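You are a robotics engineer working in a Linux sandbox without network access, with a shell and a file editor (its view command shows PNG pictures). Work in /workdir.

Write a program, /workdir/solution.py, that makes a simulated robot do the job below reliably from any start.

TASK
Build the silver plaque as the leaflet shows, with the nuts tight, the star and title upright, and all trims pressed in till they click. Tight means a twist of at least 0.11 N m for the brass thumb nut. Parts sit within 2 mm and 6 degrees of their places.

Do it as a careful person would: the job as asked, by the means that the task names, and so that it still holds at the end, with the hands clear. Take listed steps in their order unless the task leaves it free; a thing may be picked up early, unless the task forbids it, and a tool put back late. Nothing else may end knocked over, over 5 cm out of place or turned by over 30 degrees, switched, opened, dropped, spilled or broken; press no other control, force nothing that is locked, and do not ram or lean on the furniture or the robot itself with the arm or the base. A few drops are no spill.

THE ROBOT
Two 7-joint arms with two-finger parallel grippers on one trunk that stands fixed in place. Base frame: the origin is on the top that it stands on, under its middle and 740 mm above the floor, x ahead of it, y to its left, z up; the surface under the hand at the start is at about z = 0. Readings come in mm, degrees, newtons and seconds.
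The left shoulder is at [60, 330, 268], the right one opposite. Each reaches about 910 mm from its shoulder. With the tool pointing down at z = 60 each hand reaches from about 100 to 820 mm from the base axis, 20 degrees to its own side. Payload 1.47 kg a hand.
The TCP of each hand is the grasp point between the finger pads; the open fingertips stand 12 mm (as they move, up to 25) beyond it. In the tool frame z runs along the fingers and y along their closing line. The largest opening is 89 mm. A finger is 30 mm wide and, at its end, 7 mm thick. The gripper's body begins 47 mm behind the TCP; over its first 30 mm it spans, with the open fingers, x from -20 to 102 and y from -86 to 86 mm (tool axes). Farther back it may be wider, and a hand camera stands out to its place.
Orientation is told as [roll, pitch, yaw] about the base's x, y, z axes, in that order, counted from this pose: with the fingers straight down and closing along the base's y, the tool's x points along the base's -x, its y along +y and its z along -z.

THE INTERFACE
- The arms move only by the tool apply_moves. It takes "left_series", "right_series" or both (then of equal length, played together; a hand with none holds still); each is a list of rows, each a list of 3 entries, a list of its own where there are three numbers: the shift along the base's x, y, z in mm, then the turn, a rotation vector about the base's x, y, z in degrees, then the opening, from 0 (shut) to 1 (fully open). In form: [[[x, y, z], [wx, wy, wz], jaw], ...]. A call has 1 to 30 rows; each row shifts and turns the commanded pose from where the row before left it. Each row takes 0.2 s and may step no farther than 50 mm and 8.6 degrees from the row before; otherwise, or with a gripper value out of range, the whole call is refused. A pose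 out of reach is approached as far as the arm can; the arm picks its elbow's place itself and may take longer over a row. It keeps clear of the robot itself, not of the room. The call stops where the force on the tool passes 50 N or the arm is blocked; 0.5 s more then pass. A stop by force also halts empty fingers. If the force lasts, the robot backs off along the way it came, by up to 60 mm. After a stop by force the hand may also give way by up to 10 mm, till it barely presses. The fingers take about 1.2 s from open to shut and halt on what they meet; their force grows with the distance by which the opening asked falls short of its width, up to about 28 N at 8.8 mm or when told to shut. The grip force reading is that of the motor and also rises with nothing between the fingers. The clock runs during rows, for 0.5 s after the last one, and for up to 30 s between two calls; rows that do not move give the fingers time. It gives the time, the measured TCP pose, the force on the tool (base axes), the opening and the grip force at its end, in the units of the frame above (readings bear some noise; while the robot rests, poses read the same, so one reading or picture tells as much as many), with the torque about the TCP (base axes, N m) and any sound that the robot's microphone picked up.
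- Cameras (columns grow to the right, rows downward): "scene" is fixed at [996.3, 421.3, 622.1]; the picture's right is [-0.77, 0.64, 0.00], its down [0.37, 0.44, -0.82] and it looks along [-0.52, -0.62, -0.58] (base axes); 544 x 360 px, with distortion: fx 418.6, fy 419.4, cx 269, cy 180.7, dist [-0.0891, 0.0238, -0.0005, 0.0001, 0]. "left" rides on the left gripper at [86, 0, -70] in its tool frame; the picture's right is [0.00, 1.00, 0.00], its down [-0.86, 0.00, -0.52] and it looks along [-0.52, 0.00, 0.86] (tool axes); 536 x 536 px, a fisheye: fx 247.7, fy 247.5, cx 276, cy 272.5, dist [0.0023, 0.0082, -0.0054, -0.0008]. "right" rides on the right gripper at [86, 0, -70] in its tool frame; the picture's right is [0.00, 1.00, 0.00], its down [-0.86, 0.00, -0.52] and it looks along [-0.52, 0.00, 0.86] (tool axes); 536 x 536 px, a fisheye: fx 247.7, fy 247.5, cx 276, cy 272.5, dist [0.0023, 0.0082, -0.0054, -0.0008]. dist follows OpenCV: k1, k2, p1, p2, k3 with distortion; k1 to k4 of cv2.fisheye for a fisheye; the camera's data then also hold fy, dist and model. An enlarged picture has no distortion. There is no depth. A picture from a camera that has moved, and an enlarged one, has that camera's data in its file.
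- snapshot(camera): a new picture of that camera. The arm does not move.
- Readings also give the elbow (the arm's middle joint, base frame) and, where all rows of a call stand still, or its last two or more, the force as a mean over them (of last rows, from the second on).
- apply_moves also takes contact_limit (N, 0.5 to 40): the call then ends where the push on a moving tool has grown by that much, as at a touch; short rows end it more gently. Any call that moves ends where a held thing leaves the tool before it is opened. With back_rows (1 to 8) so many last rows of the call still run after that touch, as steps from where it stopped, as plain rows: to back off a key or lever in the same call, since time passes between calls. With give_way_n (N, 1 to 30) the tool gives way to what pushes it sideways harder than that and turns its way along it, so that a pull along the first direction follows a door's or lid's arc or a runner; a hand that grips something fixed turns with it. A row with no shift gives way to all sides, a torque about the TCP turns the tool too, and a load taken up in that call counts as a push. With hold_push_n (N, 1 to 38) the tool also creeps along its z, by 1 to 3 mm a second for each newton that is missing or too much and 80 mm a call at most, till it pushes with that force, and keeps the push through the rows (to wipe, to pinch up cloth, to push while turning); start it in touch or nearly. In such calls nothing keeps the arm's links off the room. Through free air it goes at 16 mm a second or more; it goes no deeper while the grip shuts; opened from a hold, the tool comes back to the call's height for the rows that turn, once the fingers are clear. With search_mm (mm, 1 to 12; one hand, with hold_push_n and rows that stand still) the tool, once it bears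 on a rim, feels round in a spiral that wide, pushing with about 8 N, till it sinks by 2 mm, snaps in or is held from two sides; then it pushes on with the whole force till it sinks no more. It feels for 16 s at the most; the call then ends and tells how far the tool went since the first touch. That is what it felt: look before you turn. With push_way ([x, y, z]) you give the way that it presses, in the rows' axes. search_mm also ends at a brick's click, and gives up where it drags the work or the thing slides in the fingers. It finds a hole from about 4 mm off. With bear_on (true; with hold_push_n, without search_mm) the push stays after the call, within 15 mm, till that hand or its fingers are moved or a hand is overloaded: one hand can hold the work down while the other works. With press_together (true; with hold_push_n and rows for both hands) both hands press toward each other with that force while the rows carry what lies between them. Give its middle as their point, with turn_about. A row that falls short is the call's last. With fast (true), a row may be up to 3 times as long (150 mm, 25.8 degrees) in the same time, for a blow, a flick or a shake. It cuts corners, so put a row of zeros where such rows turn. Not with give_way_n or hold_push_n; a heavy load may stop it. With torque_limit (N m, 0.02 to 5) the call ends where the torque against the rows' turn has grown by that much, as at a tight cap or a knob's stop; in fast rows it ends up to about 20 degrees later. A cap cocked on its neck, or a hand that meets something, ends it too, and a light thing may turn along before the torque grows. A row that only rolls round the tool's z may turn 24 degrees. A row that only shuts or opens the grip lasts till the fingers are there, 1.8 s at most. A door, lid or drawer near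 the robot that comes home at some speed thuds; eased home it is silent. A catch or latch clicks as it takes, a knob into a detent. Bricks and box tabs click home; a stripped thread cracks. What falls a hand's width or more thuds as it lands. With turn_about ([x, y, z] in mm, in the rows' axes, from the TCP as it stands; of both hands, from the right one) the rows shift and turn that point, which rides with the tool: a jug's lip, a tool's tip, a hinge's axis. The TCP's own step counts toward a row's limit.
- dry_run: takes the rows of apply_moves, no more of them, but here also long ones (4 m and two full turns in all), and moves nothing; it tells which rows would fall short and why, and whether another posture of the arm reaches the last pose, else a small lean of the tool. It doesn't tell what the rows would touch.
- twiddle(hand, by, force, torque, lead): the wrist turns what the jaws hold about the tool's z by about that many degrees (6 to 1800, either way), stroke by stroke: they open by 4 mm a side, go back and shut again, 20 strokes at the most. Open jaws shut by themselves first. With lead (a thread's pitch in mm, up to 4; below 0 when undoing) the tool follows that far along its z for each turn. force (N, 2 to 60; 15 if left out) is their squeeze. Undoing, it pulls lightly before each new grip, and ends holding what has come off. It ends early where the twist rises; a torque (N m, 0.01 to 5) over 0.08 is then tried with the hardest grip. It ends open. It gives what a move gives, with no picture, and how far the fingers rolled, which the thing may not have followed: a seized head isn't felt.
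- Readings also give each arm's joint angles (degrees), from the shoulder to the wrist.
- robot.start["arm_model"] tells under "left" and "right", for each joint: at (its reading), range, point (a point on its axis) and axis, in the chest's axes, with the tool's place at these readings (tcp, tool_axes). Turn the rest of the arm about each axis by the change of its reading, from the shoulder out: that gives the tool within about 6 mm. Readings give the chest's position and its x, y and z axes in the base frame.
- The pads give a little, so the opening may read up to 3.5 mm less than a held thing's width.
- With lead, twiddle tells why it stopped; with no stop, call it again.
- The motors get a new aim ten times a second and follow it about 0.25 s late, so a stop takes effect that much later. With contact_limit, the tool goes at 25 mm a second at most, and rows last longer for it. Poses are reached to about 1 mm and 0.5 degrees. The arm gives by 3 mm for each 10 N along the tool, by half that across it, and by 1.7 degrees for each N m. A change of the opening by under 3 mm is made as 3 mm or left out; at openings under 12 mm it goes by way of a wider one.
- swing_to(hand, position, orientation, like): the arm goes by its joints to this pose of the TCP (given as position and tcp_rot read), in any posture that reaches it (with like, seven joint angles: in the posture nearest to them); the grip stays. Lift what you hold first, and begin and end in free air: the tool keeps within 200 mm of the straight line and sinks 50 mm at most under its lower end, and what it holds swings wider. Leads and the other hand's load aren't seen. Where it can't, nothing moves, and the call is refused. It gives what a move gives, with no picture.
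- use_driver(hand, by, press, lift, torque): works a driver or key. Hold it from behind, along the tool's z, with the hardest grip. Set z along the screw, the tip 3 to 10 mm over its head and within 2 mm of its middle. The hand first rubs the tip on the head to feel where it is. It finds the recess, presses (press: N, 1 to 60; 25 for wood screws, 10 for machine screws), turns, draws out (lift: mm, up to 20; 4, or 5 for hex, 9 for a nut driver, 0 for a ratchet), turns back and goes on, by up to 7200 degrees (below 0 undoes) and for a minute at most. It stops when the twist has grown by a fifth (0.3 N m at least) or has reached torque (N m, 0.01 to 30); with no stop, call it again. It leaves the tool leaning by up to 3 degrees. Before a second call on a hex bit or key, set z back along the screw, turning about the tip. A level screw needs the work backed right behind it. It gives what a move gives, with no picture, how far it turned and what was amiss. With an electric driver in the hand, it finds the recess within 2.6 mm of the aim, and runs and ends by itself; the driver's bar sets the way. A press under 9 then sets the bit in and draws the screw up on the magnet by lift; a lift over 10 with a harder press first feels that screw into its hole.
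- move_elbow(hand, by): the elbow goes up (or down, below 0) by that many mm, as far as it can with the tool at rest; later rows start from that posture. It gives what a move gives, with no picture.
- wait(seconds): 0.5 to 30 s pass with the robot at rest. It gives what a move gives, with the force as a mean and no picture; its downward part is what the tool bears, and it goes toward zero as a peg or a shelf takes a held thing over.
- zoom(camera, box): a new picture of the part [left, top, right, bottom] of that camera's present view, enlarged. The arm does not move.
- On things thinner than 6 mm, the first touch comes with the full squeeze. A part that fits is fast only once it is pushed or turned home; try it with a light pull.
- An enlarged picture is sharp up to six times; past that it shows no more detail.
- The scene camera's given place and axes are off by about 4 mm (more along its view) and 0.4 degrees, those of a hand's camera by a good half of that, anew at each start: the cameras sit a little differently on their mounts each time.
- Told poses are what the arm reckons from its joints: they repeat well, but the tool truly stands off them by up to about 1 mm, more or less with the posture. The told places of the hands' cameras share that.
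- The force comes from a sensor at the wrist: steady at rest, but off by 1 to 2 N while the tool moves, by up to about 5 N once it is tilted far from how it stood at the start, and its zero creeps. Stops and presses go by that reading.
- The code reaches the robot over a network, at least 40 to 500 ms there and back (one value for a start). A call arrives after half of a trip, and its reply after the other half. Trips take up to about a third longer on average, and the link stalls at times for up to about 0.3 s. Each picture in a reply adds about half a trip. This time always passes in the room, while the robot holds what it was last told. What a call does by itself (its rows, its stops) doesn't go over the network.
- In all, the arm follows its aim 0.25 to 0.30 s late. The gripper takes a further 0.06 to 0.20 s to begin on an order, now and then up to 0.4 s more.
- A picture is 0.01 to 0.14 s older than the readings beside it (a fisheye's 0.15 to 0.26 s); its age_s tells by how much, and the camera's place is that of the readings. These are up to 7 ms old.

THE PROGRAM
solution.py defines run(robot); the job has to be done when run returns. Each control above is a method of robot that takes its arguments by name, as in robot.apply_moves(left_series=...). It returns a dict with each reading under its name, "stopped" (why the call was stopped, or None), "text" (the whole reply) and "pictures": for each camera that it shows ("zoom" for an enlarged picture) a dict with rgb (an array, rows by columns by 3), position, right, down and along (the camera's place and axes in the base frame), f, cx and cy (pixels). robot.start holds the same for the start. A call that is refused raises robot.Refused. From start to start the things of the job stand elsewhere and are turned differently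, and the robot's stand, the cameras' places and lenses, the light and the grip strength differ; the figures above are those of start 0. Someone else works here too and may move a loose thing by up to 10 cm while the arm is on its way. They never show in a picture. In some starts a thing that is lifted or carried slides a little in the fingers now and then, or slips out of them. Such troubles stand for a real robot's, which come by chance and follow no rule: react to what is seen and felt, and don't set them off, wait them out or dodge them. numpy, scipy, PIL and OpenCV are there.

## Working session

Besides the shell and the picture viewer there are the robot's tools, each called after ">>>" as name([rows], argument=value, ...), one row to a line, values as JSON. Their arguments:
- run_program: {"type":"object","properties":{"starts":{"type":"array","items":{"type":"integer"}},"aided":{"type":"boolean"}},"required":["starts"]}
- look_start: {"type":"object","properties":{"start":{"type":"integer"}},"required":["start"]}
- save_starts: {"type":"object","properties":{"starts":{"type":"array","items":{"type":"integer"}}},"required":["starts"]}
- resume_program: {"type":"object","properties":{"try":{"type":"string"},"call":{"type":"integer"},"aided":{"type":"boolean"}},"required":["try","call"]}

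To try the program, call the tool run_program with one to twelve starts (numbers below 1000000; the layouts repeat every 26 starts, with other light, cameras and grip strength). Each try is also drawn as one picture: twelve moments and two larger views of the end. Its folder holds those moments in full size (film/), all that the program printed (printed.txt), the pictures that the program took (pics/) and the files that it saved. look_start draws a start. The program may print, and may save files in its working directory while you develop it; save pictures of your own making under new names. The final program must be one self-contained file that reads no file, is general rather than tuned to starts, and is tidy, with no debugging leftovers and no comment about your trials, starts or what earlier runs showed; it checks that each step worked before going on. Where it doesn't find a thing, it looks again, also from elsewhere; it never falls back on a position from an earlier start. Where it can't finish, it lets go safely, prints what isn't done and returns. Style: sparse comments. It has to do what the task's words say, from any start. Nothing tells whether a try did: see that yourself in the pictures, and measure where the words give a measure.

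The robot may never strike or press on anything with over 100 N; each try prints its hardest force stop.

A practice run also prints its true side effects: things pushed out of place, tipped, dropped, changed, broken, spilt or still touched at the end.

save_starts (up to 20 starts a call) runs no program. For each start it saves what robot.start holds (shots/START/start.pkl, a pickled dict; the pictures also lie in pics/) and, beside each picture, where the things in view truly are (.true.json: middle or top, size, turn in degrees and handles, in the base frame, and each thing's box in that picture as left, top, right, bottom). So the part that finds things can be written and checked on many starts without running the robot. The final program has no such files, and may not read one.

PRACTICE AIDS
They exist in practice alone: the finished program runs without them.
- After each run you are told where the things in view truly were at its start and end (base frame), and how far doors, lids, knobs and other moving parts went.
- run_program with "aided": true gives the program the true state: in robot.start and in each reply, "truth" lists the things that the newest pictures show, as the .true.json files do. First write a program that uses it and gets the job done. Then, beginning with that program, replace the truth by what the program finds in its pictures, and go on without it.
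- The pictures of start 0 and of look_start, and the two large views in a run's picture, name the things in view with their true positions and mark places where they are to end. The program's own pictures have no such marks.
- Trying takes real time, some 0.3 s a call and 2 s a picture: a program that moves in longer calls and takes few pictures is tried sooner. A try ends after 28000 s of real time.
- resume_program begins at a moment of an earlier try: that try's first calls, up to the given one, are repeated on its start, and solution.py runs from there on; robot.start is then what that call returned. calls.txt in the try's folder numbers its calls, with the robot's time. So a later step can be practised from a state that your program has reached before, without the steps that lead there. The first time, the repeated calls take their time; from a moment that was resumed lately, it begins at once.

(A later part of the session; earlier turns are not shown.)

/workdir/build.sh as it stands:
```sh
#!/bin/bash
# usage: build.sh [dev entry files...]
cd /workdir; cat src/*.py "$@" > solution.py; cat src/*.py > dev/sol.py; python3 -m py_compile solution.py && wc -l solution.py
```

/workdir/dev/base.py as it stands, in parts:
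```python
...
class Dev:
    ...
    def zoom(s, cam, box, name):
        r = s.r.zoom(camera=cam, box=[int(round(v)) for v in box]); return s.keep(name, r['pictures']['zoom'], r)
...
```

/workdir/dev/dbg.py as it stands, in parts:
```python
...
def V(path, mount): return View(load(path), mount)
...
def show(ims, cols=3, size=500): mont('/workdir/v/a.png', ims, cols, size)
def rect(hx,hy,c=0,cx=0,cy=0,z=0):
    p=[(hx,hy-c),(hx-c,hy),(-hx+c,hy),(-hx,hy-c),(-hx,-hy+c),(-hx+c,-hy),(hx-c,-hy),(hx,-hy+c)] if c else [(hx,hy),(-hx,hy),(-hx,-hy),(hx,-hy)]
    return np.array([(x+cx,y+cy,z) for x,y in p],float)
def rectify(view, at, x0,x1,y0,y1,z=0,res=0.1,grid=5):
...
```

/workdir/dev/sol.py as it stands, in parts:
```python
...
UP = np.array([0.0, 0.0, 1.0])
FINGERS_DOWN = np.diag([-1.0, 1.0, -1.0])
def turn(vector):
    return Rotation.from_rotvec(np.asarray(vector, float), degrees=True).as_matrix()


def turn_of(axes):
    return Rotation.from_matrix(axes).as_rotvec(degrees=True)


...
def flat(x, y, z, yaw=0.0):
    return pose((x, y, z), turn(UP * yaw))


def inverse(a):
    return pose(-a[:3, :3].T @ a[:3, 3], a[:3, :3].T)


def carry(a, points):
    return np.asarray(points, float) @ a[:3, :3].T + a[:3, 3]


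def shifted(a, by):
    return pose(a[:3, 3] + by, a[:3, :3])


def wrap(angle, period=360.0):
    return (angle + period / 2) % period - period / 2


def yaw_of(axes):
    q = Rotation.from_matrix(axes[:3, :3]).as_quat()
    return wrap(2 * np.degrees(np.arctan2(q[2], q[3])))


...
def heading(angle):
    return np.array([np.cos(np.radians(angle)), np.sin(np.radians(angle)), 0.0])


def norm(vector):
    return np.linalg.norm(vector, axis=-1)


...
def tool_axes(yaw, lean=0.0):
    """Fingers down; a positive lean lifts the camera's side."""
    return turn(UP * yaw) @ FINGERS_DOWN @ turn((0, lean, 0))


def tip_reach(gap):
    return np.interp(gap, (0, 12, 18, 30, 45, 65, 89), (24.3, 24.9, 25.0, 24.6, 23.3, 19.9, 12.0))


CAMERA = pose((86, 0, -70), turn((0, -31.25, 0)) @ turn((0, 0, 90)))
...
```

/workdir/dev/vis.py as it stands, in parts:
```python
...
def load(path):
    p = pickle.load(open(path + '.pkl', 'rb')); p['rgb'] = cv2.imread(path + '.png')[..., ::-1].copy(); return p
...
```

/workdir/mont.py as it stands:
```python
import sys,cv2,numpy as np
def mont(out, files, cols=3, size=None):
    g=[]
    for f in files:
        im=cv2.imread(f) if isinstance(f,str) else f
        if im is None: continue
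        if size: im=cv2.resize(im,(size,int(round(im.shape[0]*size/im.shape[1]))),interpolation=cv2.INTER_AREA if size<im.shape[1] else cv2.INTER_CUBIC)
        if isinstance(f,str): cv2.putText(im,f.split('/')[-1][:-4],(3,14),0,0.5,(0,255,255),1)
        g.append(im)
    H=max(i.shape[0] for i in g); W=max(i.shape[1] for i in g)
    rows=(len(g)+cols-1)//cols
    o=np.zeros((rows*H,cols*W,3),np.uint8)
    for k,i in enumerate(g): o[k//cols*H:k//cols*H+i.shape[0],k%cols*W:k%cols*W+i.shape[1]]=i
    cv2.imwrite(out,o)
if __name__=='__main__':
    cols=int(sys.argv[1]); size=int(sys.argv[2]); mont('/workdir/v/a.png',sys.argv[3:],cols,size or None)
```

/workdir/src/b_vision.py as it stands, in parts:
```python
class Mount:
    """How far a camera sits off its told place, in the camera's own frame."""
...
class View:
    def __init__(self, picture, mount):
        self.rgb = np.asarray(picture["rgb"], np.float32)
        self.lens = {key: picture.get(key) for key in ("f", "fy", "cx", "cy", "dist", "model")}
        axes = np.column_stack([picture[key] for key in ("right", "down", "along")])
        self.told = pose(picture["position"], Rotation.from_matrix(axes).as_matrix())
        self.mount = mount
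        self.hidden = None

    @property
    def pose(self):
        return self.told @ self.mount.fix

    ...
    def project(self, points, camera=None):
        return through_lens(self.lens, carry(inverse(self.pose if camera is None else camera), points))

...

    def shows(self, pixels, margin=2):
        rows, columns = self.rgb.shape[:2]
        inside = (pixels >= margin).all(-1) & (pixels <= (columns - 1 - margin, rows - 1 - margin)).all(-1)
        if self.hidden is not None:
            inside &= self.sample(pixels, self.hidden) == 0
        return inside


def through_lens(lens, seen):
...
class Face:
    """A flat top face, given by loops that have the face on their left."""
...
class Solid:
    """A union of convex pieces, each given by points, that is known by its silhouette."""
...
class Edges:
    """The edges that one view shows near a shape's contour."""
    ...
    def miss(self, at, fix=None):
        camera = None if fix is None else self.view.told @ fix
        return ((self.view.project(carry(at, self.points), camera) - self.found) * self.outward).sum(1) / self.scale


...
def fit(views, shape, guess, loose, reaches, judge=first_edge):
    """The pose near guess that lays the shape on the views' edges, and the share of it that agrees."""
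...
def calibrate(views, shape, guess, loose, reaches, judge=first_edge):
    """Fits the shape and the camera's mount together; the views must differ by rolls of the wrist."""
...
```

View /workdir/v/a.png

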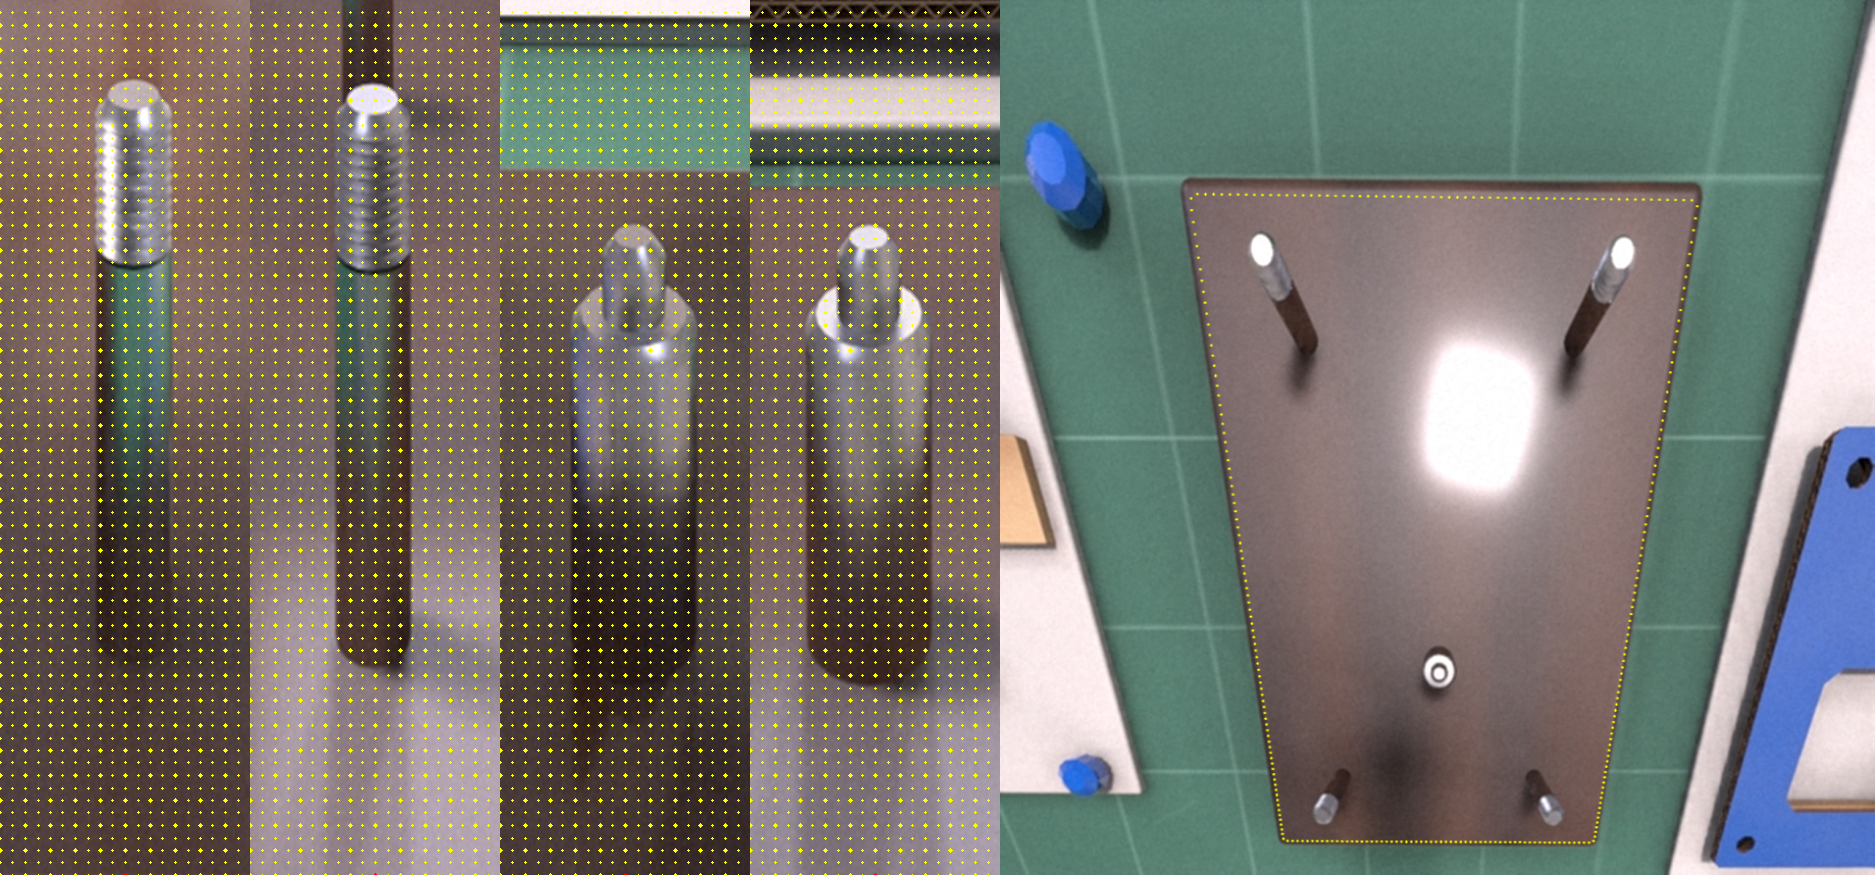

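```bash
cd /workdir; cat > /tmp/t3.py <<'E'
import sys; sys.path.insert(0,'/workdir/dev')
from dbg import *
m=Mount(); R='runs/010_start15/'; m.fix=np.load('/tmp/fix15.npy')
vs=[V(R+f'pb{i}',m) for i in range(5)]
def board_edge(profile,steps):
    g=(profile[...,1]-profile[...,0])/(profile.sum(-1)/3+20)*200
    c=np.maximum(np.gradient(g,axis=1),0); return c,c
def board(H,r): 
    return Solid([np.concatenate([rect(85-r+r*np.cos(a),63-r+r*np.cos(a),1,z=z) for a in np.radians([0,22,45,68,90]) for z in (r-r*np.sin(a),H-r+r*np.sin(a))])],2.0)
for H in (17,18,19,20):
  for r in (0.01,1,2,3):
    sh=board(H,r)
    at,q=fit(vs,sh,flat(418,-35,0,180),(9,9,0,0,0,3),(6,4,2,1,1),board_edge)
    d=[np.median(-Edges(v,sh,at,1.5,board_edge).miss(at)) for v in vs]
    print(H,r,at[:3,3],round(yaw_of(at),2),round(q,2),np.array(d))
sh=board(18,1)
at,q=fit(vs,sh,flat(418,-35,0,180),(9,9,0,0,0,3),(6,4,2,1,1),board_edge)
for v in vs:
    a,q=fit([v],sh,at,(9,9,0,0,0,3),(2,1,1),board_edge); print(a[:3,3]-at[:3,3],wrap(yaw_of(a)-yaw_of(at)),q)
ims=[]
for v in vs:
    ims+= [rectify(v,at,x-6,x+6,y-6,y+6,z=z,res=.08,grid=1) for x,y,z in [(57,35,62.5),(57,-35,62.5),(-57,35,62.5),(-57,-35,62.5),(19,0,51)]]
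show(ims,10,150)
E
python3 /tmp/t3.py
```

```text
17 0.01 [417.22 -35.05   0.  ] 179.85 0.62 [ 0.04 -0.24 -0.22 -0.22 -0.24]
17 1 [417.2  -34.78   0.  ] 179.84 0.54 [ 0.32 -0.02 -0.11 -0.06  0.  ]
17 2 [417.09 -34.64   0.  ] 179.84 0.45 [0.29 0.25 0.09 0.15 0.17]
17 3 [417.01 -34.92   0.  ] 179.69 0.31 [0.34 0.5  0.25 0.64 0.27]
18 0.01 [416.98 -34.63   0.  ] 179.79 0.46 [-0.23 -0.24 -0.27 -0.9  -0.55]
18 1 [417.17 -35.02   0.  ] 179.85 0.62 [-0.03 -0.22 -0.24 -0.36 -0.42]
18 2 [417.24 -34.86   0.  ] 179.86 0.58 [ 0.29 -0.06 -0.17 -0.08 -0.01]
18 3 [417.12 -34.69   0.  ] 179.82 0.48 [0.32 0.18 0.05 0.1  0.2 ]
19 0.01 [416.62 -33.94   0.  ] 179.8 0.39 [-0.39 -0.02  0.35 -0.33 -0.32]
19 1 [416.92 -34.39   0.  ] 179.81 0.45 [-0.29 -0.21 -0.21 -0.68 -0.75]
19 2 [417.12 -34.95   0.  ] 179.84 0.59 [-0.08 -0.22 -0.34 -0.51 -0.51]
19 3 [417.25 -34.96   0.  ] 179.87 0.62 [ 0.16 -0.09 -0.19 -0.13 -0.05]
20 0.01 [416.77 -33.62   0.  ] 179.84 0.3 [-0.54 -0.23  0.17  0.05 -1.03]
20 1 [416.67 -33.87   0.  ] 179.82 0.37 [-0.51 -0.04  0.31 -0.42 -0.42]
20 2 [416.86 -34.27   0.  ] 179.81 0.43 [-0.37 -0.1  -0.12 -0.49 -0.89]
20 3 [417.08 -34.82   0.  ] 179.83 0.56 [-0.13 -0.21 -0.31 -0.74 -0.44]
[ 0.07 -0.12  0.  ] -0.10514647034966629 0.8155352058699136
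[-0.16 -0.9   0.  ] 0.00780019075131122 0.6426743506744699
[-0.15  0.39  0.  ] 0.004977579884041461 0.7034764024600038
[ 0.03 -0.38  0.  ] 0.05977377479467805 0.5942458935244156
[0.15 0.35 0.  ] -0.02589985798925909 0.6798796054850627
```

View /workdir/v/a.png

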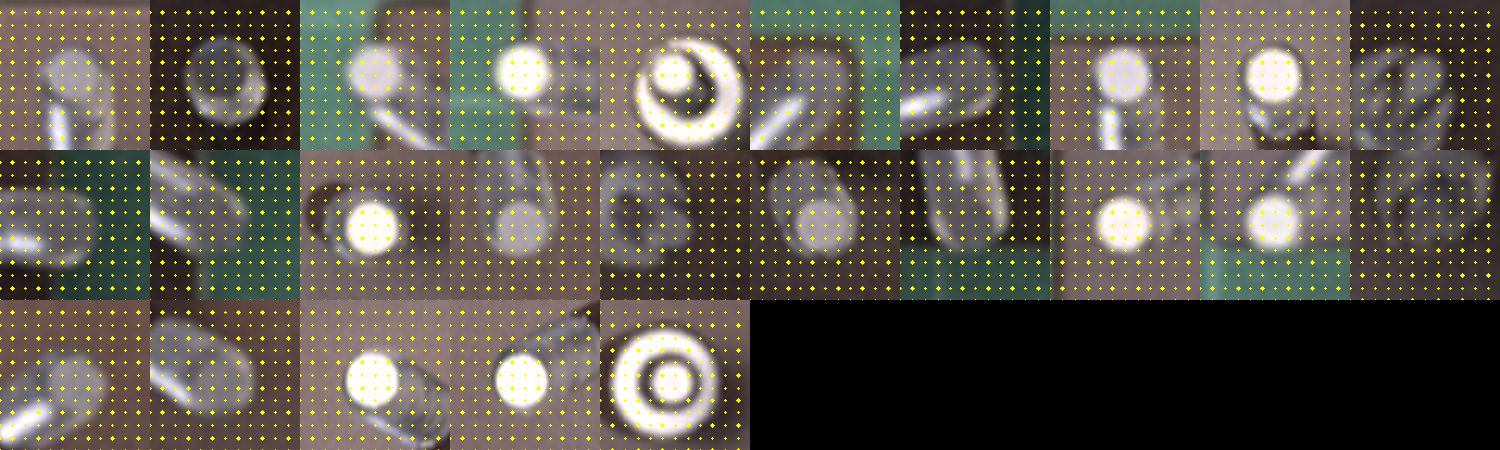

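```bash
cd /workdir/runs/009_start14; ls *.png; python3 /workdir/mont.py 4 440 gem_top.png gem_side.png gemside_top.png gemside_side.png title_top.png title_side.png star_top.png star_side.png nut_top.png nut_side.png nutside_top.png nutside_side.png collar_top.png collar_side.png hole_top.png hole_side.png; cat /workdir/dev/e4.py
```

```text
collar_side.png
collar_top.png
film.png
gem_side.png
gem_top.png
gemside_side.png
gemside_top.png
ho_l.png
ho_r.png
hole_side.png
hole_top.png
nut_side.png
nut_top.png
nutside_side.png
nutside_top.png
star_side.png
star_top.png
title_side.png
title_top.png
def run(robot):
    d = Dev(robot); T = robot.start; show=d.show; d.show=lambda *a:None
    yc=215; X=lambda r:300+(r-560+20)*0.6; Y=lambda c:yc-195+(c+50)*0.6
    things={'gemside':[458,108,7],'gem':[X(672),Y(201),14],'title':[X(783),Y(418),18],'star':[X(664),Y(293),12],'nut':[426,154,14],'collar':[547,185,10],'nutside':[340,318,9],'hole':[X(783),Y(237),14]}
    for n,P in things.items():
        P=np.array(P,float); print(n,P)
        d.go('left', P+[-86,0,55], rpy(0,0,90)) if 0 else None
        if n=='gemside': d.go('left',[520,230,200],rpy(0,0,90)); d.go('left',[520,230,200],rpy(0,0,180))
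        d.go('left', [P[0]-86,P[1],90] if P[0]>420 else [P[0],P[1]+86,90], rpy(0,0,180) if P[0]>420 else rpy(0,0,90))
        d.zoom_at('left', P, 45, n+'_top')
        d.go('left', [P[0]+30,P[1],90], rpy(0,0,180))
        d.go('left', [P[0]+25,P[1],50], rpy(0,20,180)) if n!='gemside' else d.go('left', [P[0]+25,P[1],70], rpy(0,10,180))
        d.zoom_at('left', P, 45, n+'_side')
        d.go('left', [P[0]+30,P[1],100], rpy(0,0,180))
    d.show=show
    Rx=lambda a:Rot.from_euler('x',a,degrees=True).as_matrix()
    d.go('left',[480,150,220],rpy(0,0,90), jaw=0.06)
    d.go('left',[480,100,220],rpy(0,0,180))
    d.go('left',[480,100,220],Rx(-90)@rpy(0,0,180))
    print(d.last['left_joint angles'])
    d.go('right',[480,-150,220],rpy(0,0,-90), jaw=0.3)
    d.go('right',[480,-100,220],Rx(90)@rpy(0,0,-90))
    print(d.last['right_joint angles'])
    d.go('left',[480,25,220],Rx(-90)@rpy(0,0,180))
    for y in (-70,-50,-40,-33,-29,-27):
        d.go('right',[480,y,220],Rx(90)@rpy(0,0,-90), step=10)
    d.zoom_at('right',[480,0,220],60,'ho_r'); d.zoom_at('left',[480,0,220],60,'ho_l')
```

View /workdir/v/a.png

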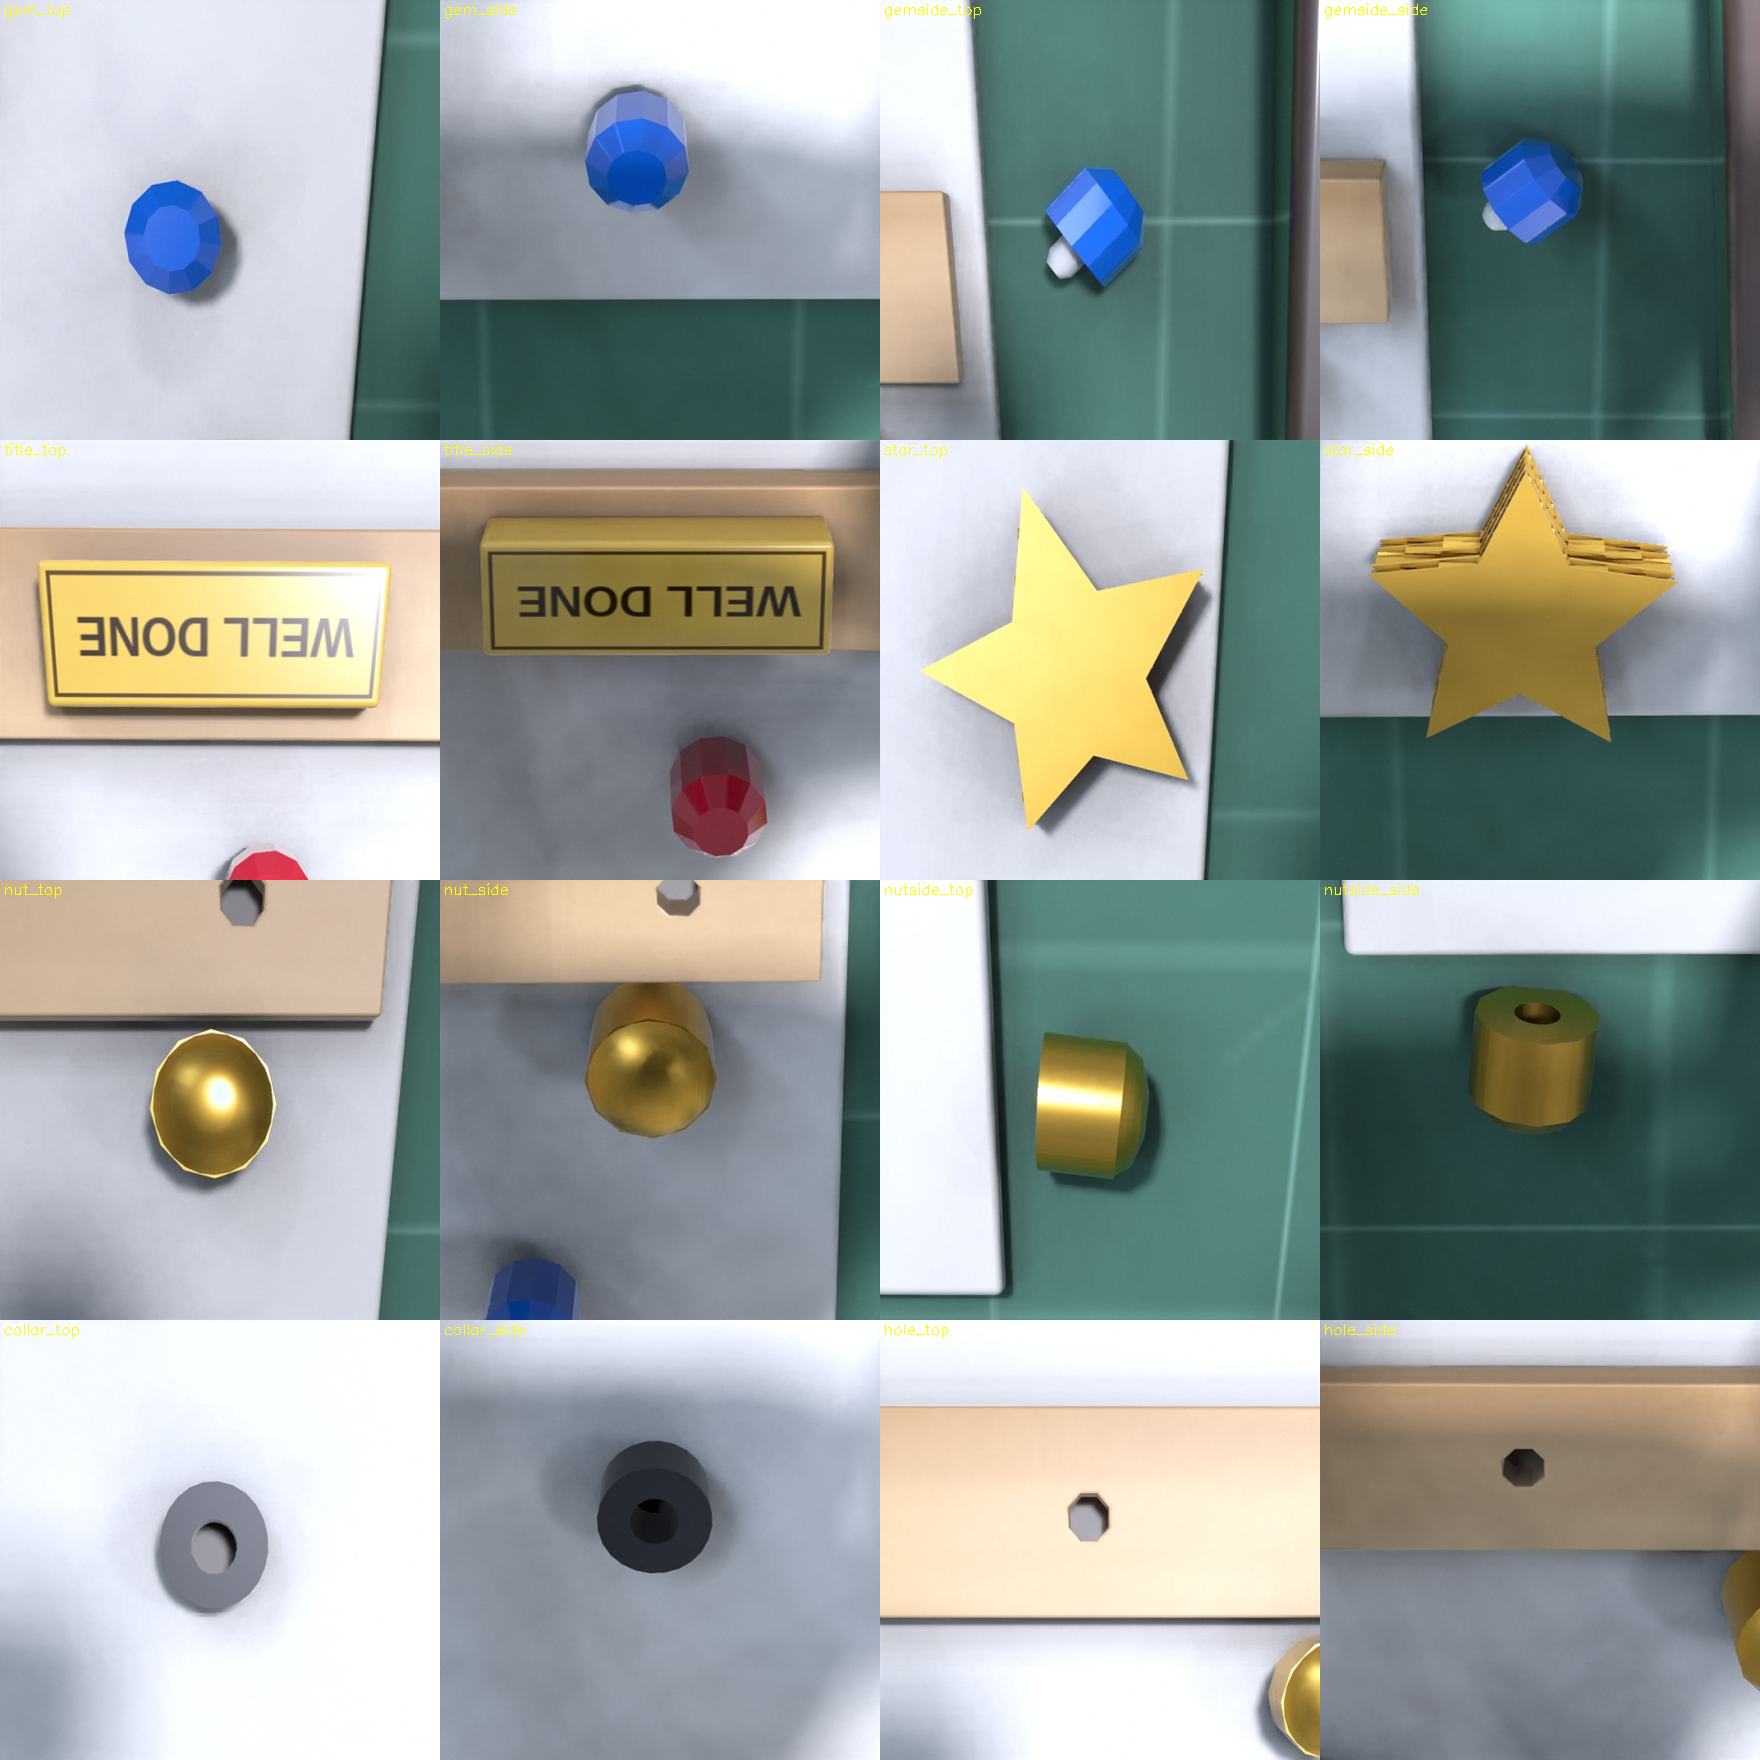

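```bash
cd /workdir/runs/008_start14; ls *.png; cat /workdir/dev/e3.py | head -40; python3 /workdir/mont.py 4 400 $(ls *.png | grep -v film | head -12)
```

```text
film.png
full.png
g0_0.png
g0_90.png
g18_0.png
g18_90.png
g65_0.png
g65_90.png
def run(robot):
    d = Dev(robot); T = robot.start
    Z=[0,0,0]
    d.go('left', [480, 440, 60], rpy(0,0,0))
    for k in range(3):
        d.last = robot.apply_moves(left_series=[[Z,Z,1]]); d.show('left','zero')
    for k in range(4):
        d.last = robot.apply_moves(left_series=[[[0.3,0,0],Z,1]]); d.show('left','dx.3')
    for g in (89,65,45,30,18,12,0):
        d.go('left', [480, 440, 34], rpy(0,0,0), jaw=g/89, hold=5) if g==89 else d.grip('left', g/89)
        d.go('left', [480, 440, 5], step=1.2, contact_limit=2)
        d.last = robot.wait(seconds=0.5); d.show('left','wait')
        d.last = robot.apply_moves(left_series=[[[0,0,34-d.pos('left')[2]],Z,d.jaw['left']]])
    d.go('left', [500, 150, 200], rpy(0,0,0))
    d.go('right', [500, -90, 200], rpy(0,0,-90)); 
    d.go('right', [500, -40, 260], rpy(0,0,-90)@Rot.from_euler('y',0,degrees=True).as_matrix())
    d.go('right', [500, -20, 260], Rot.from_euler('x',60,degrees=True).as_matrix()@rpy(0,0,90) if 0 else rpy(0,0,-90))
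    d.go('right', [500, -60, 260], rpy(0,0,-270+180))
    d.go('right', [500, -60, 260], rpy(0,0,-180))
    d.go('right', [500, -60, 260], rpy(0,0,-270))
    d.go('right', [500, -10, 170], rpy(0,-59,-270))
    for g in (0,18,65):
        d.grip('left', g/89)
        for yaw in (0,90):
            d.go('left', [500, 150, 200], rpy(0,0,yaw))
            d.zoom_at('right', [500,150,240], 90, f'g{g}_{yaw}')
    d.snap('right','full')
```

View /workdir/v/a.png

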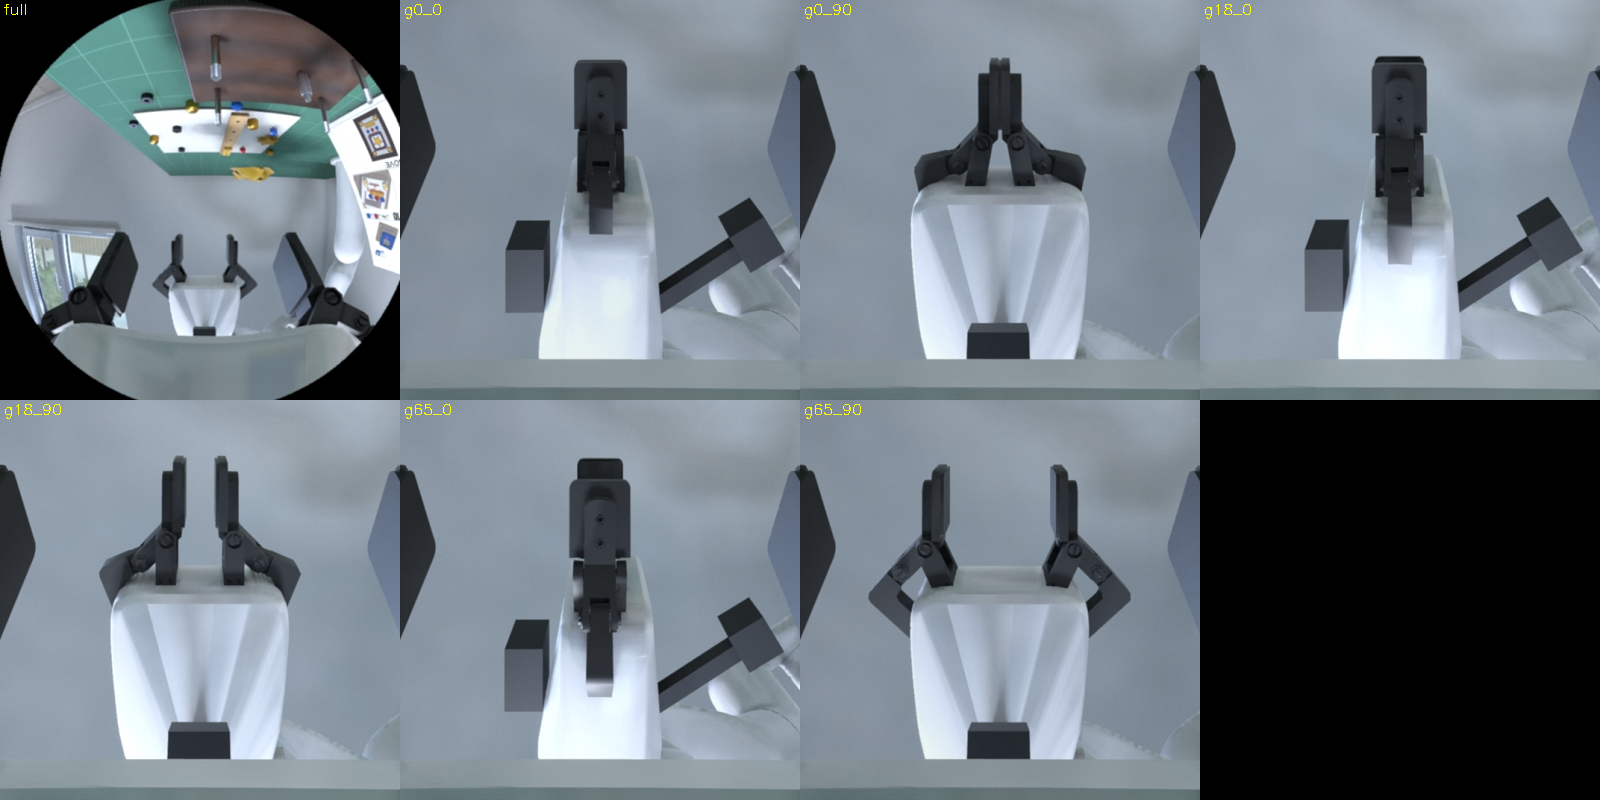

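```bash
cd /workdir; cat > src/e_arm.py <<'E'


class Trouble(Exception):
    """A step did not work."""


def box(x, y, z):
    return np.array([(a, b, c) for a in x for b in y for c in z], float)


def hand_boxes(gap):
    """The pads, their backing, the knuckles and the body, in the tool's frame."""
    tip, half = tip_reach(gap), gap / 2
    boxes = [box((-25, 28), (-62, 62), (-130, -45))]
    for side in (-1, 1):
        boxes += [box((-15, 15), (side * half, side * (half + 6.5)), (tip - 40, tip)),
                  box((-9, 9), (side * half, side * (half + 12.5)), (tip - 45, tip - 8)),
                  box((-15, 15), (side * min(half, 12), side * (0.45 * half + 30 + half)), (-60, tip - 42))]
    return boxes


class Arm:
    def __init__(self, rig, side):
        self.rig, self.side = rig, side
        self.mount = Mount()
        self.lens = View(rig.reading["pictures"][side], self.mount).lens
        self.sign = 1 if side == "left" else -1
        self.opening = self.gap

    def read(self, name):
        return self.rig.reading[f"{self.side}_{name}"]

    @property
    def at(self):
        axes = Rotation.from_euler("xyz", self.read("tcp_rot"), degrees=True).as_matrix()
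        return pose(self.read("position"), axes @ FINGERS_DOWN)

    @property
    def gap(self):
        return self.read("finger_gap")

    @property
    def force(self):
        return np.array(self.read("ft_force"), float)

    def yaw(self, axes):
        """The hand's yaw, unwound into the wrist's own range."""
        middle = 160 * self.sign
        return middle + wrap(yaw_of(axes[:3, :3] @ FINGERS_DOWN) - middle)

    def rows(self, goals, step=48.0, swing=8.2):
        rows, last = [], self.at
        for goal in goals:
            yaws = self.yaw(last), self.yaw(goal)
            leans = [turn(-UP * yaw) @ a[:3, :3] for yaw, a in zip(yaws, (last, goal))]
            lean, shift = turn_of(leans[1] @ leans[0].T), goal[:3, 3] - last[:3, 3]
            count = int(np.ceil(max(norm(shift) / step, np.hypot(yaws[1] - yaws[0], norm(lean)) / swing, 1e-6)))
            axes = [turn(UP * np.interp(k, (0, 1), yaws)) @ turn(lean * k) @ leans[0]
                    for k in np.linspace(0, 1, count + 1)]
            rows += [self.row(shift / count, turn_of(b @ a.T)) for a, b in zip(axes, axes[1:])]
            last = goal
        return rows

    def row(self, shift=(0, 0, 0), by=(0, 0, 0)):
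        return [[float(v) for v in shift], [float(v) for v in by], float(np.clip(self.opening / 89, 0, 1))]

    def play(self, rows, **options):
        """Runs the rows and tells why they stopped, if they did."""
        for first in range(0, len(rows), 30):
            self.rig.call("apply_moves", **{f"{self.side}_series": rows[first:first + 30]}, **options)
            if self.rig.reading["stopped"]:
                return self.rig.reading["stopped"]
        return None

    def off(self, goal):
        at = self.at
        return norm(goal[:3, 3] - at[:3, 3]), norm(turn_of(goal[:3, :3] @ at[:3, :3].T))

    def go(self, *goals, step=48.0, opening=None, exact=False):
        if opening is not None:
            self.opening = opening
        stopped = self.play(self.rows(goals, step) + [self.row()])
        for _ in range(5 if exact else 2):
            distance, angle = self.off(goals[-1])
            if stopped or (distance < 0.25 and angle < 0.15 if exact else distance < 3 and angle < 2):
                break
            stopped = self.play(self.rows(goals[-1:], step) + [self.row()])
        distance, angle = self.off(goals[-1])
        if stopped or distance > 3 or angle > 2:
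            raise Trouble(f"the {self.side} hand did not get to {goals[-1][:3, 3].round()}: {stopped}")

    def feel(self, goal, limit=2.0, step=1.2):
        """Moves slowly toward goal and tells whether something was met on the way."""
        return bool(self.play(self.rows([goal], step), contact_limit=limit))

    def grip(self, opening):
        self.opening = opening
        self.play([self.row()])

    def look(self, points=None):
        """A picture of the hand's camera, enlarged round the points if any are given."""
        if points is None:
            view = View(self.rig.robot.snapshot(camera=self.side)["pictures"][self.side], self.mount)
        else:
            pixels = through_lens(self.lens, carry(inverse(self.at @ CAMERA @ self.mount.fix), points))
            low, high = pixels.min(0), pixels.max(0)
            half = np.clip((high - low).max() / 2, 45, 170)
            centre = np.clip((low + high) / 2, half, 535 - half)
            frame = [int(round(v)) for v in (*(centre - half), *(centre + half))]
            view = View(self.rig.robot.zoom(camera=self.side, box=frame)["pictures"]["zoom"], self.mount)
        view.tool = view.told @ inverse(CAMERA)
        view.hide([carry(view.tool, corners) for corners in hand_boxes(self.gap)])
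        return view


class Rig:
    def __init__(self, robot):
        self.robot, self.reading = robot, dict(robot.start)
        self.left, self.right = Arm(self, "left"), Arm(self, "right")

    def call(self, name, **arguments):
        self.reading = getattr(self.robot, name)(**arguments)
        return self.reading
E
python3 - <<'E'
import re
s=open('/workdir/src/b_vision.py').read()
s=s.replace('''    def shows(self, pixels, margin=2):''','''    def hide(self, boxes):
        """Marks what lies behind these convex bodies as not seen."""
        if self.hidden is None:
            self.hidden = np.zeros(self.rgb.shape[:2], np.uint8)
        for corners in boxes:
            between = (corners[:, None, None] + (corners[:, None] - corners[:, None, None]) * SHARES).reshape(-1, 3)
            ahead = carry(inverse(self.pose), between)[:, 2] > 8
            if ahead.any():
                rim = cv2.convexHull(self.project(between[ahead]).round().astype(np.int32))
                cv2.fillConvexPoly(self.hidden, rim, 255)

    def shows(self, pixels, margin=2):''')
s=s.replace('''            between = (corners[:, None, None] + (corners[:, None] - corners[:, None, None]) * SHARES).reshape(-1, 3)
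''','''            between = np.concatenate([(corners + k * (corners[:, None] - corners)).reshape(-1, 3) for k in (0.25, 0.5)])
''')
s=s.replace("self.hidden = None\n\n    @property\n    def pose","self.hidden = self.tool = None\n\n    @property\n    def pose")
open('/workdir/src/b_vision.py','w').write(s)
E
cat > src/c_parts.py <<'E'


# Each part has its origin in the middle of the face that it sits on, and x toward the plaque's top end.
BOARD, SHEET, POST_TOP, PIN_TOP, SHOULDER = 18.0, 5.0, 62.5, 51.0, 45.0
CORNERS = [(57, 35), (57, -35), (-57, -35), (-57, 35)]
WINDOW_X = 19.0
WINDOWS = {"brown": 54.5, "black": 44.0, "blue": 50.0, "red": 56.0, "silver": 63.0}


def oblong(length, width, z, bevel=0.0, x=0.0):
    a, b = length / 2, width / 2
    corners = [(a, b - bevel), (a - bevel, b), (bevel - a, b), (-a, b - bevel)] if bevel else [(a, b), (-a, b)]
    corners += [(-p, -q) for p, q in corners]
    return np.array([(x + p, q, z) for p, q in corners], float)


def ring(radius, z, sides=24, x=0.0, y=0.0):
    return np.array([radius * heading((k + 0.5) * 360 / sides) + (x, y, z) for k in range(sides)])


def card_face(colour):
    width = WINDOWS[colour]
    window = oblong(width, width, SHEET, 0.0 if colour == "brown" else width / 10, WINDOW_X)
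    return Face([oblong(134, 90, SHEET, 2.0), window[::-1]])


CARD_FACES = {colour: card_face(colour) for colour in WINDOWS}
MIRROR_FACE = Face([oblong(51.7, 51.7, 4.0, 1.5)], 1.0)
BOARD_SOLID = Solid([np.concatenate([oblong(170 - inset, 126 - inset, z, 1.0) for inset, z in
                                     ((4, 0), (0, 2), (0, 16), (1.2, 17.4), (4, 18))])], 2.5)


def board_edge(profile, steps):
    """Favours the change from brown to green on the way out."""
    greenness = 200 * (profile[..., 1] - profile[..., 0]) / (profile.mean(-1) + 20)
    change = np.maximum(np.gradient(greenness, axis=1), 0)
    return change, change
E
cat > dev/log.py <<'E'


# ---- dev only ----
import pickle as _pickle, time as _time
np.set_printoptions(precision=2, suppress=True, linewidth=170)
def p6(a): return np.r_[a[:3,3], turn_of(a[:3,:3])]
def truth(r, name): return [t for t in r['truth'] if name in t['name']]
_N=[0]
def keep(view, name):
    _N[0]+=1; n=f'{_N[0]:03d}_{name}'
    cv2.imwrite(n+'.png', view.rgb[..., ::-1].astype(np.uint8))
    _pickle.dump(dict(lens=view.lens, told=view.told, fix=view.mount.fix, hidden=None if view.hidden is None else cv2.imencode('.png',view.hidden)[1], tool=view.tool), open(n+'.view','wb')); return view
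def state(arm, tag=''):
    l=arm.rig.reading; h=arm.side
    print(tag, h[0], l['time_s'], l[h+'_position'], l[h+'_tcp_rot'], 'F', l[h+'_ft_force'], 'T', l[h+'_ft_torque'], 'gap', l[h+'_finger_gap'], l[h+'_finger_force'], 'stop', l['stopped'], [t for t in l['text'].split('\n') if t and not t.startswith(('left','right','chest','time_s'))], flush=True)
E
cat >> dev/dbg.py <<'E'
def LV(path, mount=None):
    d=pickle.load(open(path.replace('.png','').replace('.view','')+'.view','rb')); v=View.__new__(View)
    v.rgb=cv2.imread(path.replace('.png','').replace('.view','')+'.png')[...,::-1].astype(np.float32); v.lens=d['lens']; v.told=d['told']; v.tool=d['tool']
    v.hidden=None if d['hidden'] is None else cv2.imdecode(d['hidden'],0)
    if mount is None: mount=Mount(); mount.fix=d['fix']
    v.mount=mount; return v
E
cat > dev/e6.py <<'E'
def run(robot):
    rig=Rig(robot); T=robot.start; R=rig.right; L=rig.left; t0=_time.time()
    pb=truth(T,'plaque')[0]; print(pb)
    L.go(pose((450,400,250),tool_axes(90)))
    def eye(P,yaw,z): return pose((P[0],P[1],z)-tool_axes(yaw)@[86,0,0],tool_axes(yaw))
    def around(shape,at,m=8):
        lo,hi=shape.points.min(0)-[m,m,0],shape.points.max(0)+[m,m,0]
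        return carry(at,box(*[np.linspace(a,b,3) for a,b in zip(lo,hi)]))
    c=truth(T,'brown')[0]['centre']; at=flat(c[0],c[1],14,180); f=CARD_FACES['brown']; vs=[]
    for g in [pose((c[0],c[1],150),tool_axes(-60)),eye(c,-90,130),pose((c[0],c[1],150),tool_axes(-240)),eye(c,-270,130),eye(c,-180,130)]:
        R.go(g); vs.append(keep(R.look(around(f,at)),'cal'))
    at,q=calibrate(vs,f,at,(9,9,.3,.1,.1,3),(6,4,2,1,1)); print('cal',p6(at),q,p6(R.mount.fix))
    P=flat(*pb['centre'][:2],0,180)
    level=BOARD
    for name in ['brown','mirror','black','blue','red','silver']:
        c=truth(T,name if name=='mirror' else name+' window')[0]['centre']; f=MIRROR_FACE if name=='mirror' else CARD_FACES[name]
        at=flat(c[0],c[1],14,180); R.go(eye(c,-90,130))
        v=keep(R.look(around(f,at)),name); at,q=fit([v],f,at,(9,9,.3,.1,.1,3),(6,4,2,1,1)); print(name,p6(at),q)
        if name=='mirror': width,mid=52,0; H=4
        else: inner=WINDOW_X-WINDOWS[name]/2; width=inner+67; mid=(inner-67)/2; H=5
        G=at@pose((mid,0,0.8+tip_reach(width)),tool_axes(90)); G[:3,:3]=tool_axes(R.yaw(G))
        R.go(shifted(G,UP*40),shifted(G,UP*8),opening=width+8); R.go(G,step=4,exact=True); state(R,'at')
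        R.grip(width-(4 if name!='blue' else 8)); state(R,'grip'); held=inverse(R.at)@at
        R.go(shifted(G,UP*10),step=4); R.go(pose((*G[:2,3],130),G[:3,:3])); state(R,'lift')
        R.go(eye(P[:3,3],-90,130))
        v=keep(R.look(around(BOARD_SOLID,P)),'board'); P,q=fit([v],BOARD_SOLID,P,(9,9,0,0,0,5),(8,4,2,1,1),board_edge); print('board',p6(P),yaw_of(P),q)
        v=keep(R.look(around(f,R.at@held)),'held'); a,q=fit([v],f,v.tool@held,(2,2,2,2,2,2),(3,2,1,1)); new=inverse(v.tool)@a; print('held',p6(inverse(held)@new),q); held=new
        z=BOARD if name=='mirror' else level; top=PIN_TOP if name=='mirror' else POST_TOP
        S=P@flat(WINDOW_X if name=='mirror' else 0,0,z)@inverse(held)
        R.go(shifted(S,UP*(130-S[2,3])),shifted(S,UP*(top+10-z))); R.go(shifted(S,UP*(top+2-z)),step=4,exact=True); state(R,'hover')
        keep(R.look(),'hover')
        met=R.feel(shifted(S,UP*(top-(12 if name=='mirror' else 5)-z))); state(R,'in')
        if not met: met=R.feel(shifted(S,UP*2.5),4,4); state(R,'down')
        if not met: met=R.feel(shifted(S,-UP*2),2,1); state(R,'seat'); print('   z off',R.at[2,3]-S[2,3])
        keep(R.look(),'seat')
        R.grip(width+6); state(R,'open'); R.go(shifted(R.at,UP*10),step=4); R.go(pose((*S[:2,3],130),S[:3,:3]))
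        R.go(eye(P[:3,3],-90,130)); v=keep(R.look(around(BOARD_SOLID,P)),'after')
        a,q=fit([v],f,P@flat(WINDOW_X if name=='mirror' else 0,0,z),(3,3,3,1,1,3),(3,2,1,1)); print('placed',p6(inverse(P)@a),q,'real',_time.time()-t0)
        if name!='mirror': level+=5
E
./build.sh dev/log.py dev/e6.py
```

```text
523 solution.py
```

>>> run_program(starts=[15], aided=true)

```text
start 15: the program ran to its end; ended at 282 s after 198 calls; force stops 0; side effects: none; picture: runs/011_start15/film.png
truly, at the start (base frame, mm): plaque back middle [418.0, -35.0, 31.0], turned 90.0 degrees; brown window card middle [391.0, -305.0, 17.0], turned 90.0 degrees; black window card middle [549.0, -419.0, 17.0], turned 90.0 degrees; blue window card middle [391.0, -191.0, 17.0], turned 90.0 degrees; red window card middle [549.0, -305.0, 17.0], turned 90.0 degrees; silver window card middle [391.0, -419.0, 17.0], turned 90.0 degrees; mirror tile middle [549.0, -191.0, 16.0], turned 90.0 degrees; black collar middle [574.0, 140.0, 10.0], turned 147.0 degrees; black collar middle [397.0, 133.0, 10.0], turned -9.0 degrees; black collar middle [536.0, 292.0, 10.0], turned 109.0 degrees; black collar middle [619.0, 110.0, 4.0], turned -25.0 degrees; brass thumb nut middle [578.0, 64.0, 8.0], turned 113.0 degrees; brass thumb nut middle [467.0, 110.0, 14.0], turned 64.0 degrees; brass thumb nut middle [511.0, 220.0, 14.0], turned 90.0 degrees; brass thumb nut middle [497.0, 317.0, 9.0], turned 175.0 degrees; blue gem stud middle [507.0, 58.0, 8.0], turned -38.0 degrees
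truly, at the end (base frame, mm): plaque back middle [419.0, -35.0, 31.0], turned 90.0 degrees; brown window card middle [419.0, -35.0, 23.0], turned 90.0 degrees; black window card middle [419.0, -35.0, 28.0], turned 90.0 degrees; blue window card middle [418.0, -35.0, 33.0], turned 90.0 degrees; red window card middle [418.0, -36.0, 38.0], turned 90.0 degrees; silver window card middle [419.0, -35.0, 43.0], turned 90.0 degrees; mirror tile middle [400.0, -35.0, 22.0], turned 90.0 degrees; black collar middle [574.0, 140.0, 10.0], turned 147.0 degrees; black collar middle [397.0, 133.0, 10.0], turned -9.0 degrees; black collar middle [536.0, 292.0, 10.0], turned 109.0 degrees; black collar middle [619.0, 110.0, 4.0], turned -25.0 degrees; brass thumb nut middle [578.0, 64.0, 8.0], turned 113.0 degrees; brass thumb nut middle [467.0, 110.0, 14.0], turned 64.0 degrees; brass thumb nut middle [511.0, 220.0, 14.0], turned 90.0 degrees; brass thumb nut middle [497.0, 317.0, 9.0], turned 175.0 degrees; blue gem stud middle [507.0, 58.0, 8.0], turned -38.0 degrees
4, 85.8] [0.1, 0.2, -90.0] F [-0.2, -0.5, -0.2] T [0.08, -0.03, 0.01] gap 58.0 17.9 stop None []
in r 226.8 [456.2, -34.5, 80.3] [0.4, 0.6, -89.5] F [-0.5, -0.4, -0.1] T [0.02, -0.01, -0.02] gap 58.0 17.7 stop None []
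down r 228.4 [456.2, -34.9, 72.9] [0.2, 0.4, -89.8] F [-0.4, -0.5, 0.0] T [0.04, 0.0, 0.0] gap 58.0 17.6 stop stopped in row 4 (right hand): the force on the tool changed by as much as was asked; the commanded pose now lies on the row's line, as far along as the tool got ["stopped in row 4 (right hand): the force on the tool changed by as much as was asked; the commanded pose now lies on the row's line, as far along as the tool got"]
open r 230.4 [456.3, -34.7, 73.1] [0.3, 0.5, -89.8] F [-0.2, -0.4, -0.1] T [0.05, -0.03, -0.01] gap 64.0 0.1 stop None []
placed [ 1.05  0.33 35.64 -0.16  0.26  0.06] 0.813911052836391 real 313.3520803451538
silver [ 391.14 -418.28   14.26    0.01    0.02 -179.93] 0.9341566180753184
at r 249.4 [430.3, -418.5, 36.2] [0.0, -0.1, -89.8] F [0.0, -0.3, -0.1] T [0.04, -0.01, -0.01] gap 61.1 0.0 stop None []
grip r 251.4 [430.5, -418.5, 36.3] [0.0, -0.1, -89.8] F [0.0, -0.2, 0.1] T [0.03, 0.01, -0.01] gap 54.8 15.9 stop None []
lift r 254.9 [430.9, -418.3, 130.2] [-0.1, 0.6, -90.2] F [0.0, -0.4, -0.4] T [0.08, -0.01, -0.01] gap 54.8 16.0 stop None []
board [ 417.86  -35.07    0.     -0.     -0.   -179.82] -179.81530254385274 0.8369958888847767
held [ 0.43  0.68 -0.5   0.22 -0.12  0.03] 0.8122023125241935
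hover r 268.7 [457.3, -34.9, 87.0] [0.4, 0.4, -89.8] F [0.1, -0.5, -0.3] T [0.08, 0.02, 0.0] gap 54.8 15.8 stop None []
in r 271.3 [458.0, -34.7, 79.7] [0.1, 0.0, -89.8] F [0.0, -0.5, -0.2] T [0.07, 0.0, 0.0] gap 54.8 15.9 stop None []
down r 273.2 [457.3, -35.0, 63.6] [0.0, 0.0, -89.8] F [0.0, -0.5, 0.1] T [0.08, 0.0, -0.01] gap 54.8 16.5 stop None []
seat r 274.6 [457.4, -34.9, 63.2] [0.0, -0.1, -89.8] F [-0.1, -0.3, 0.4] T [0.05, 0.01, -0.02] gap 54.8 16.2 stop stopped in row 3 (right hand): the force on the tool changed by as much as was asked; the commanded pose now lies on the row's line, as far along as the tool got ["stopped in row 3 (right hand): the force on the tool changed by as much as was asked; the commanded pose now lies on the row's line, as far along as the tool got"]
   z off 2.5830416601367574
open r 276.7 [457.4, -35.0, 63.1] [0.0, -0.1, -89.8] F [-0.2, -0.4, 0.0] T [0.07, -0.03, -0.01] gap 60.5 0.0 stop None []
placed [ 0.18 -0.02 40.97  0.18  0.21 -0.07] 0.9119364596566911 real 392.95152592658997
```

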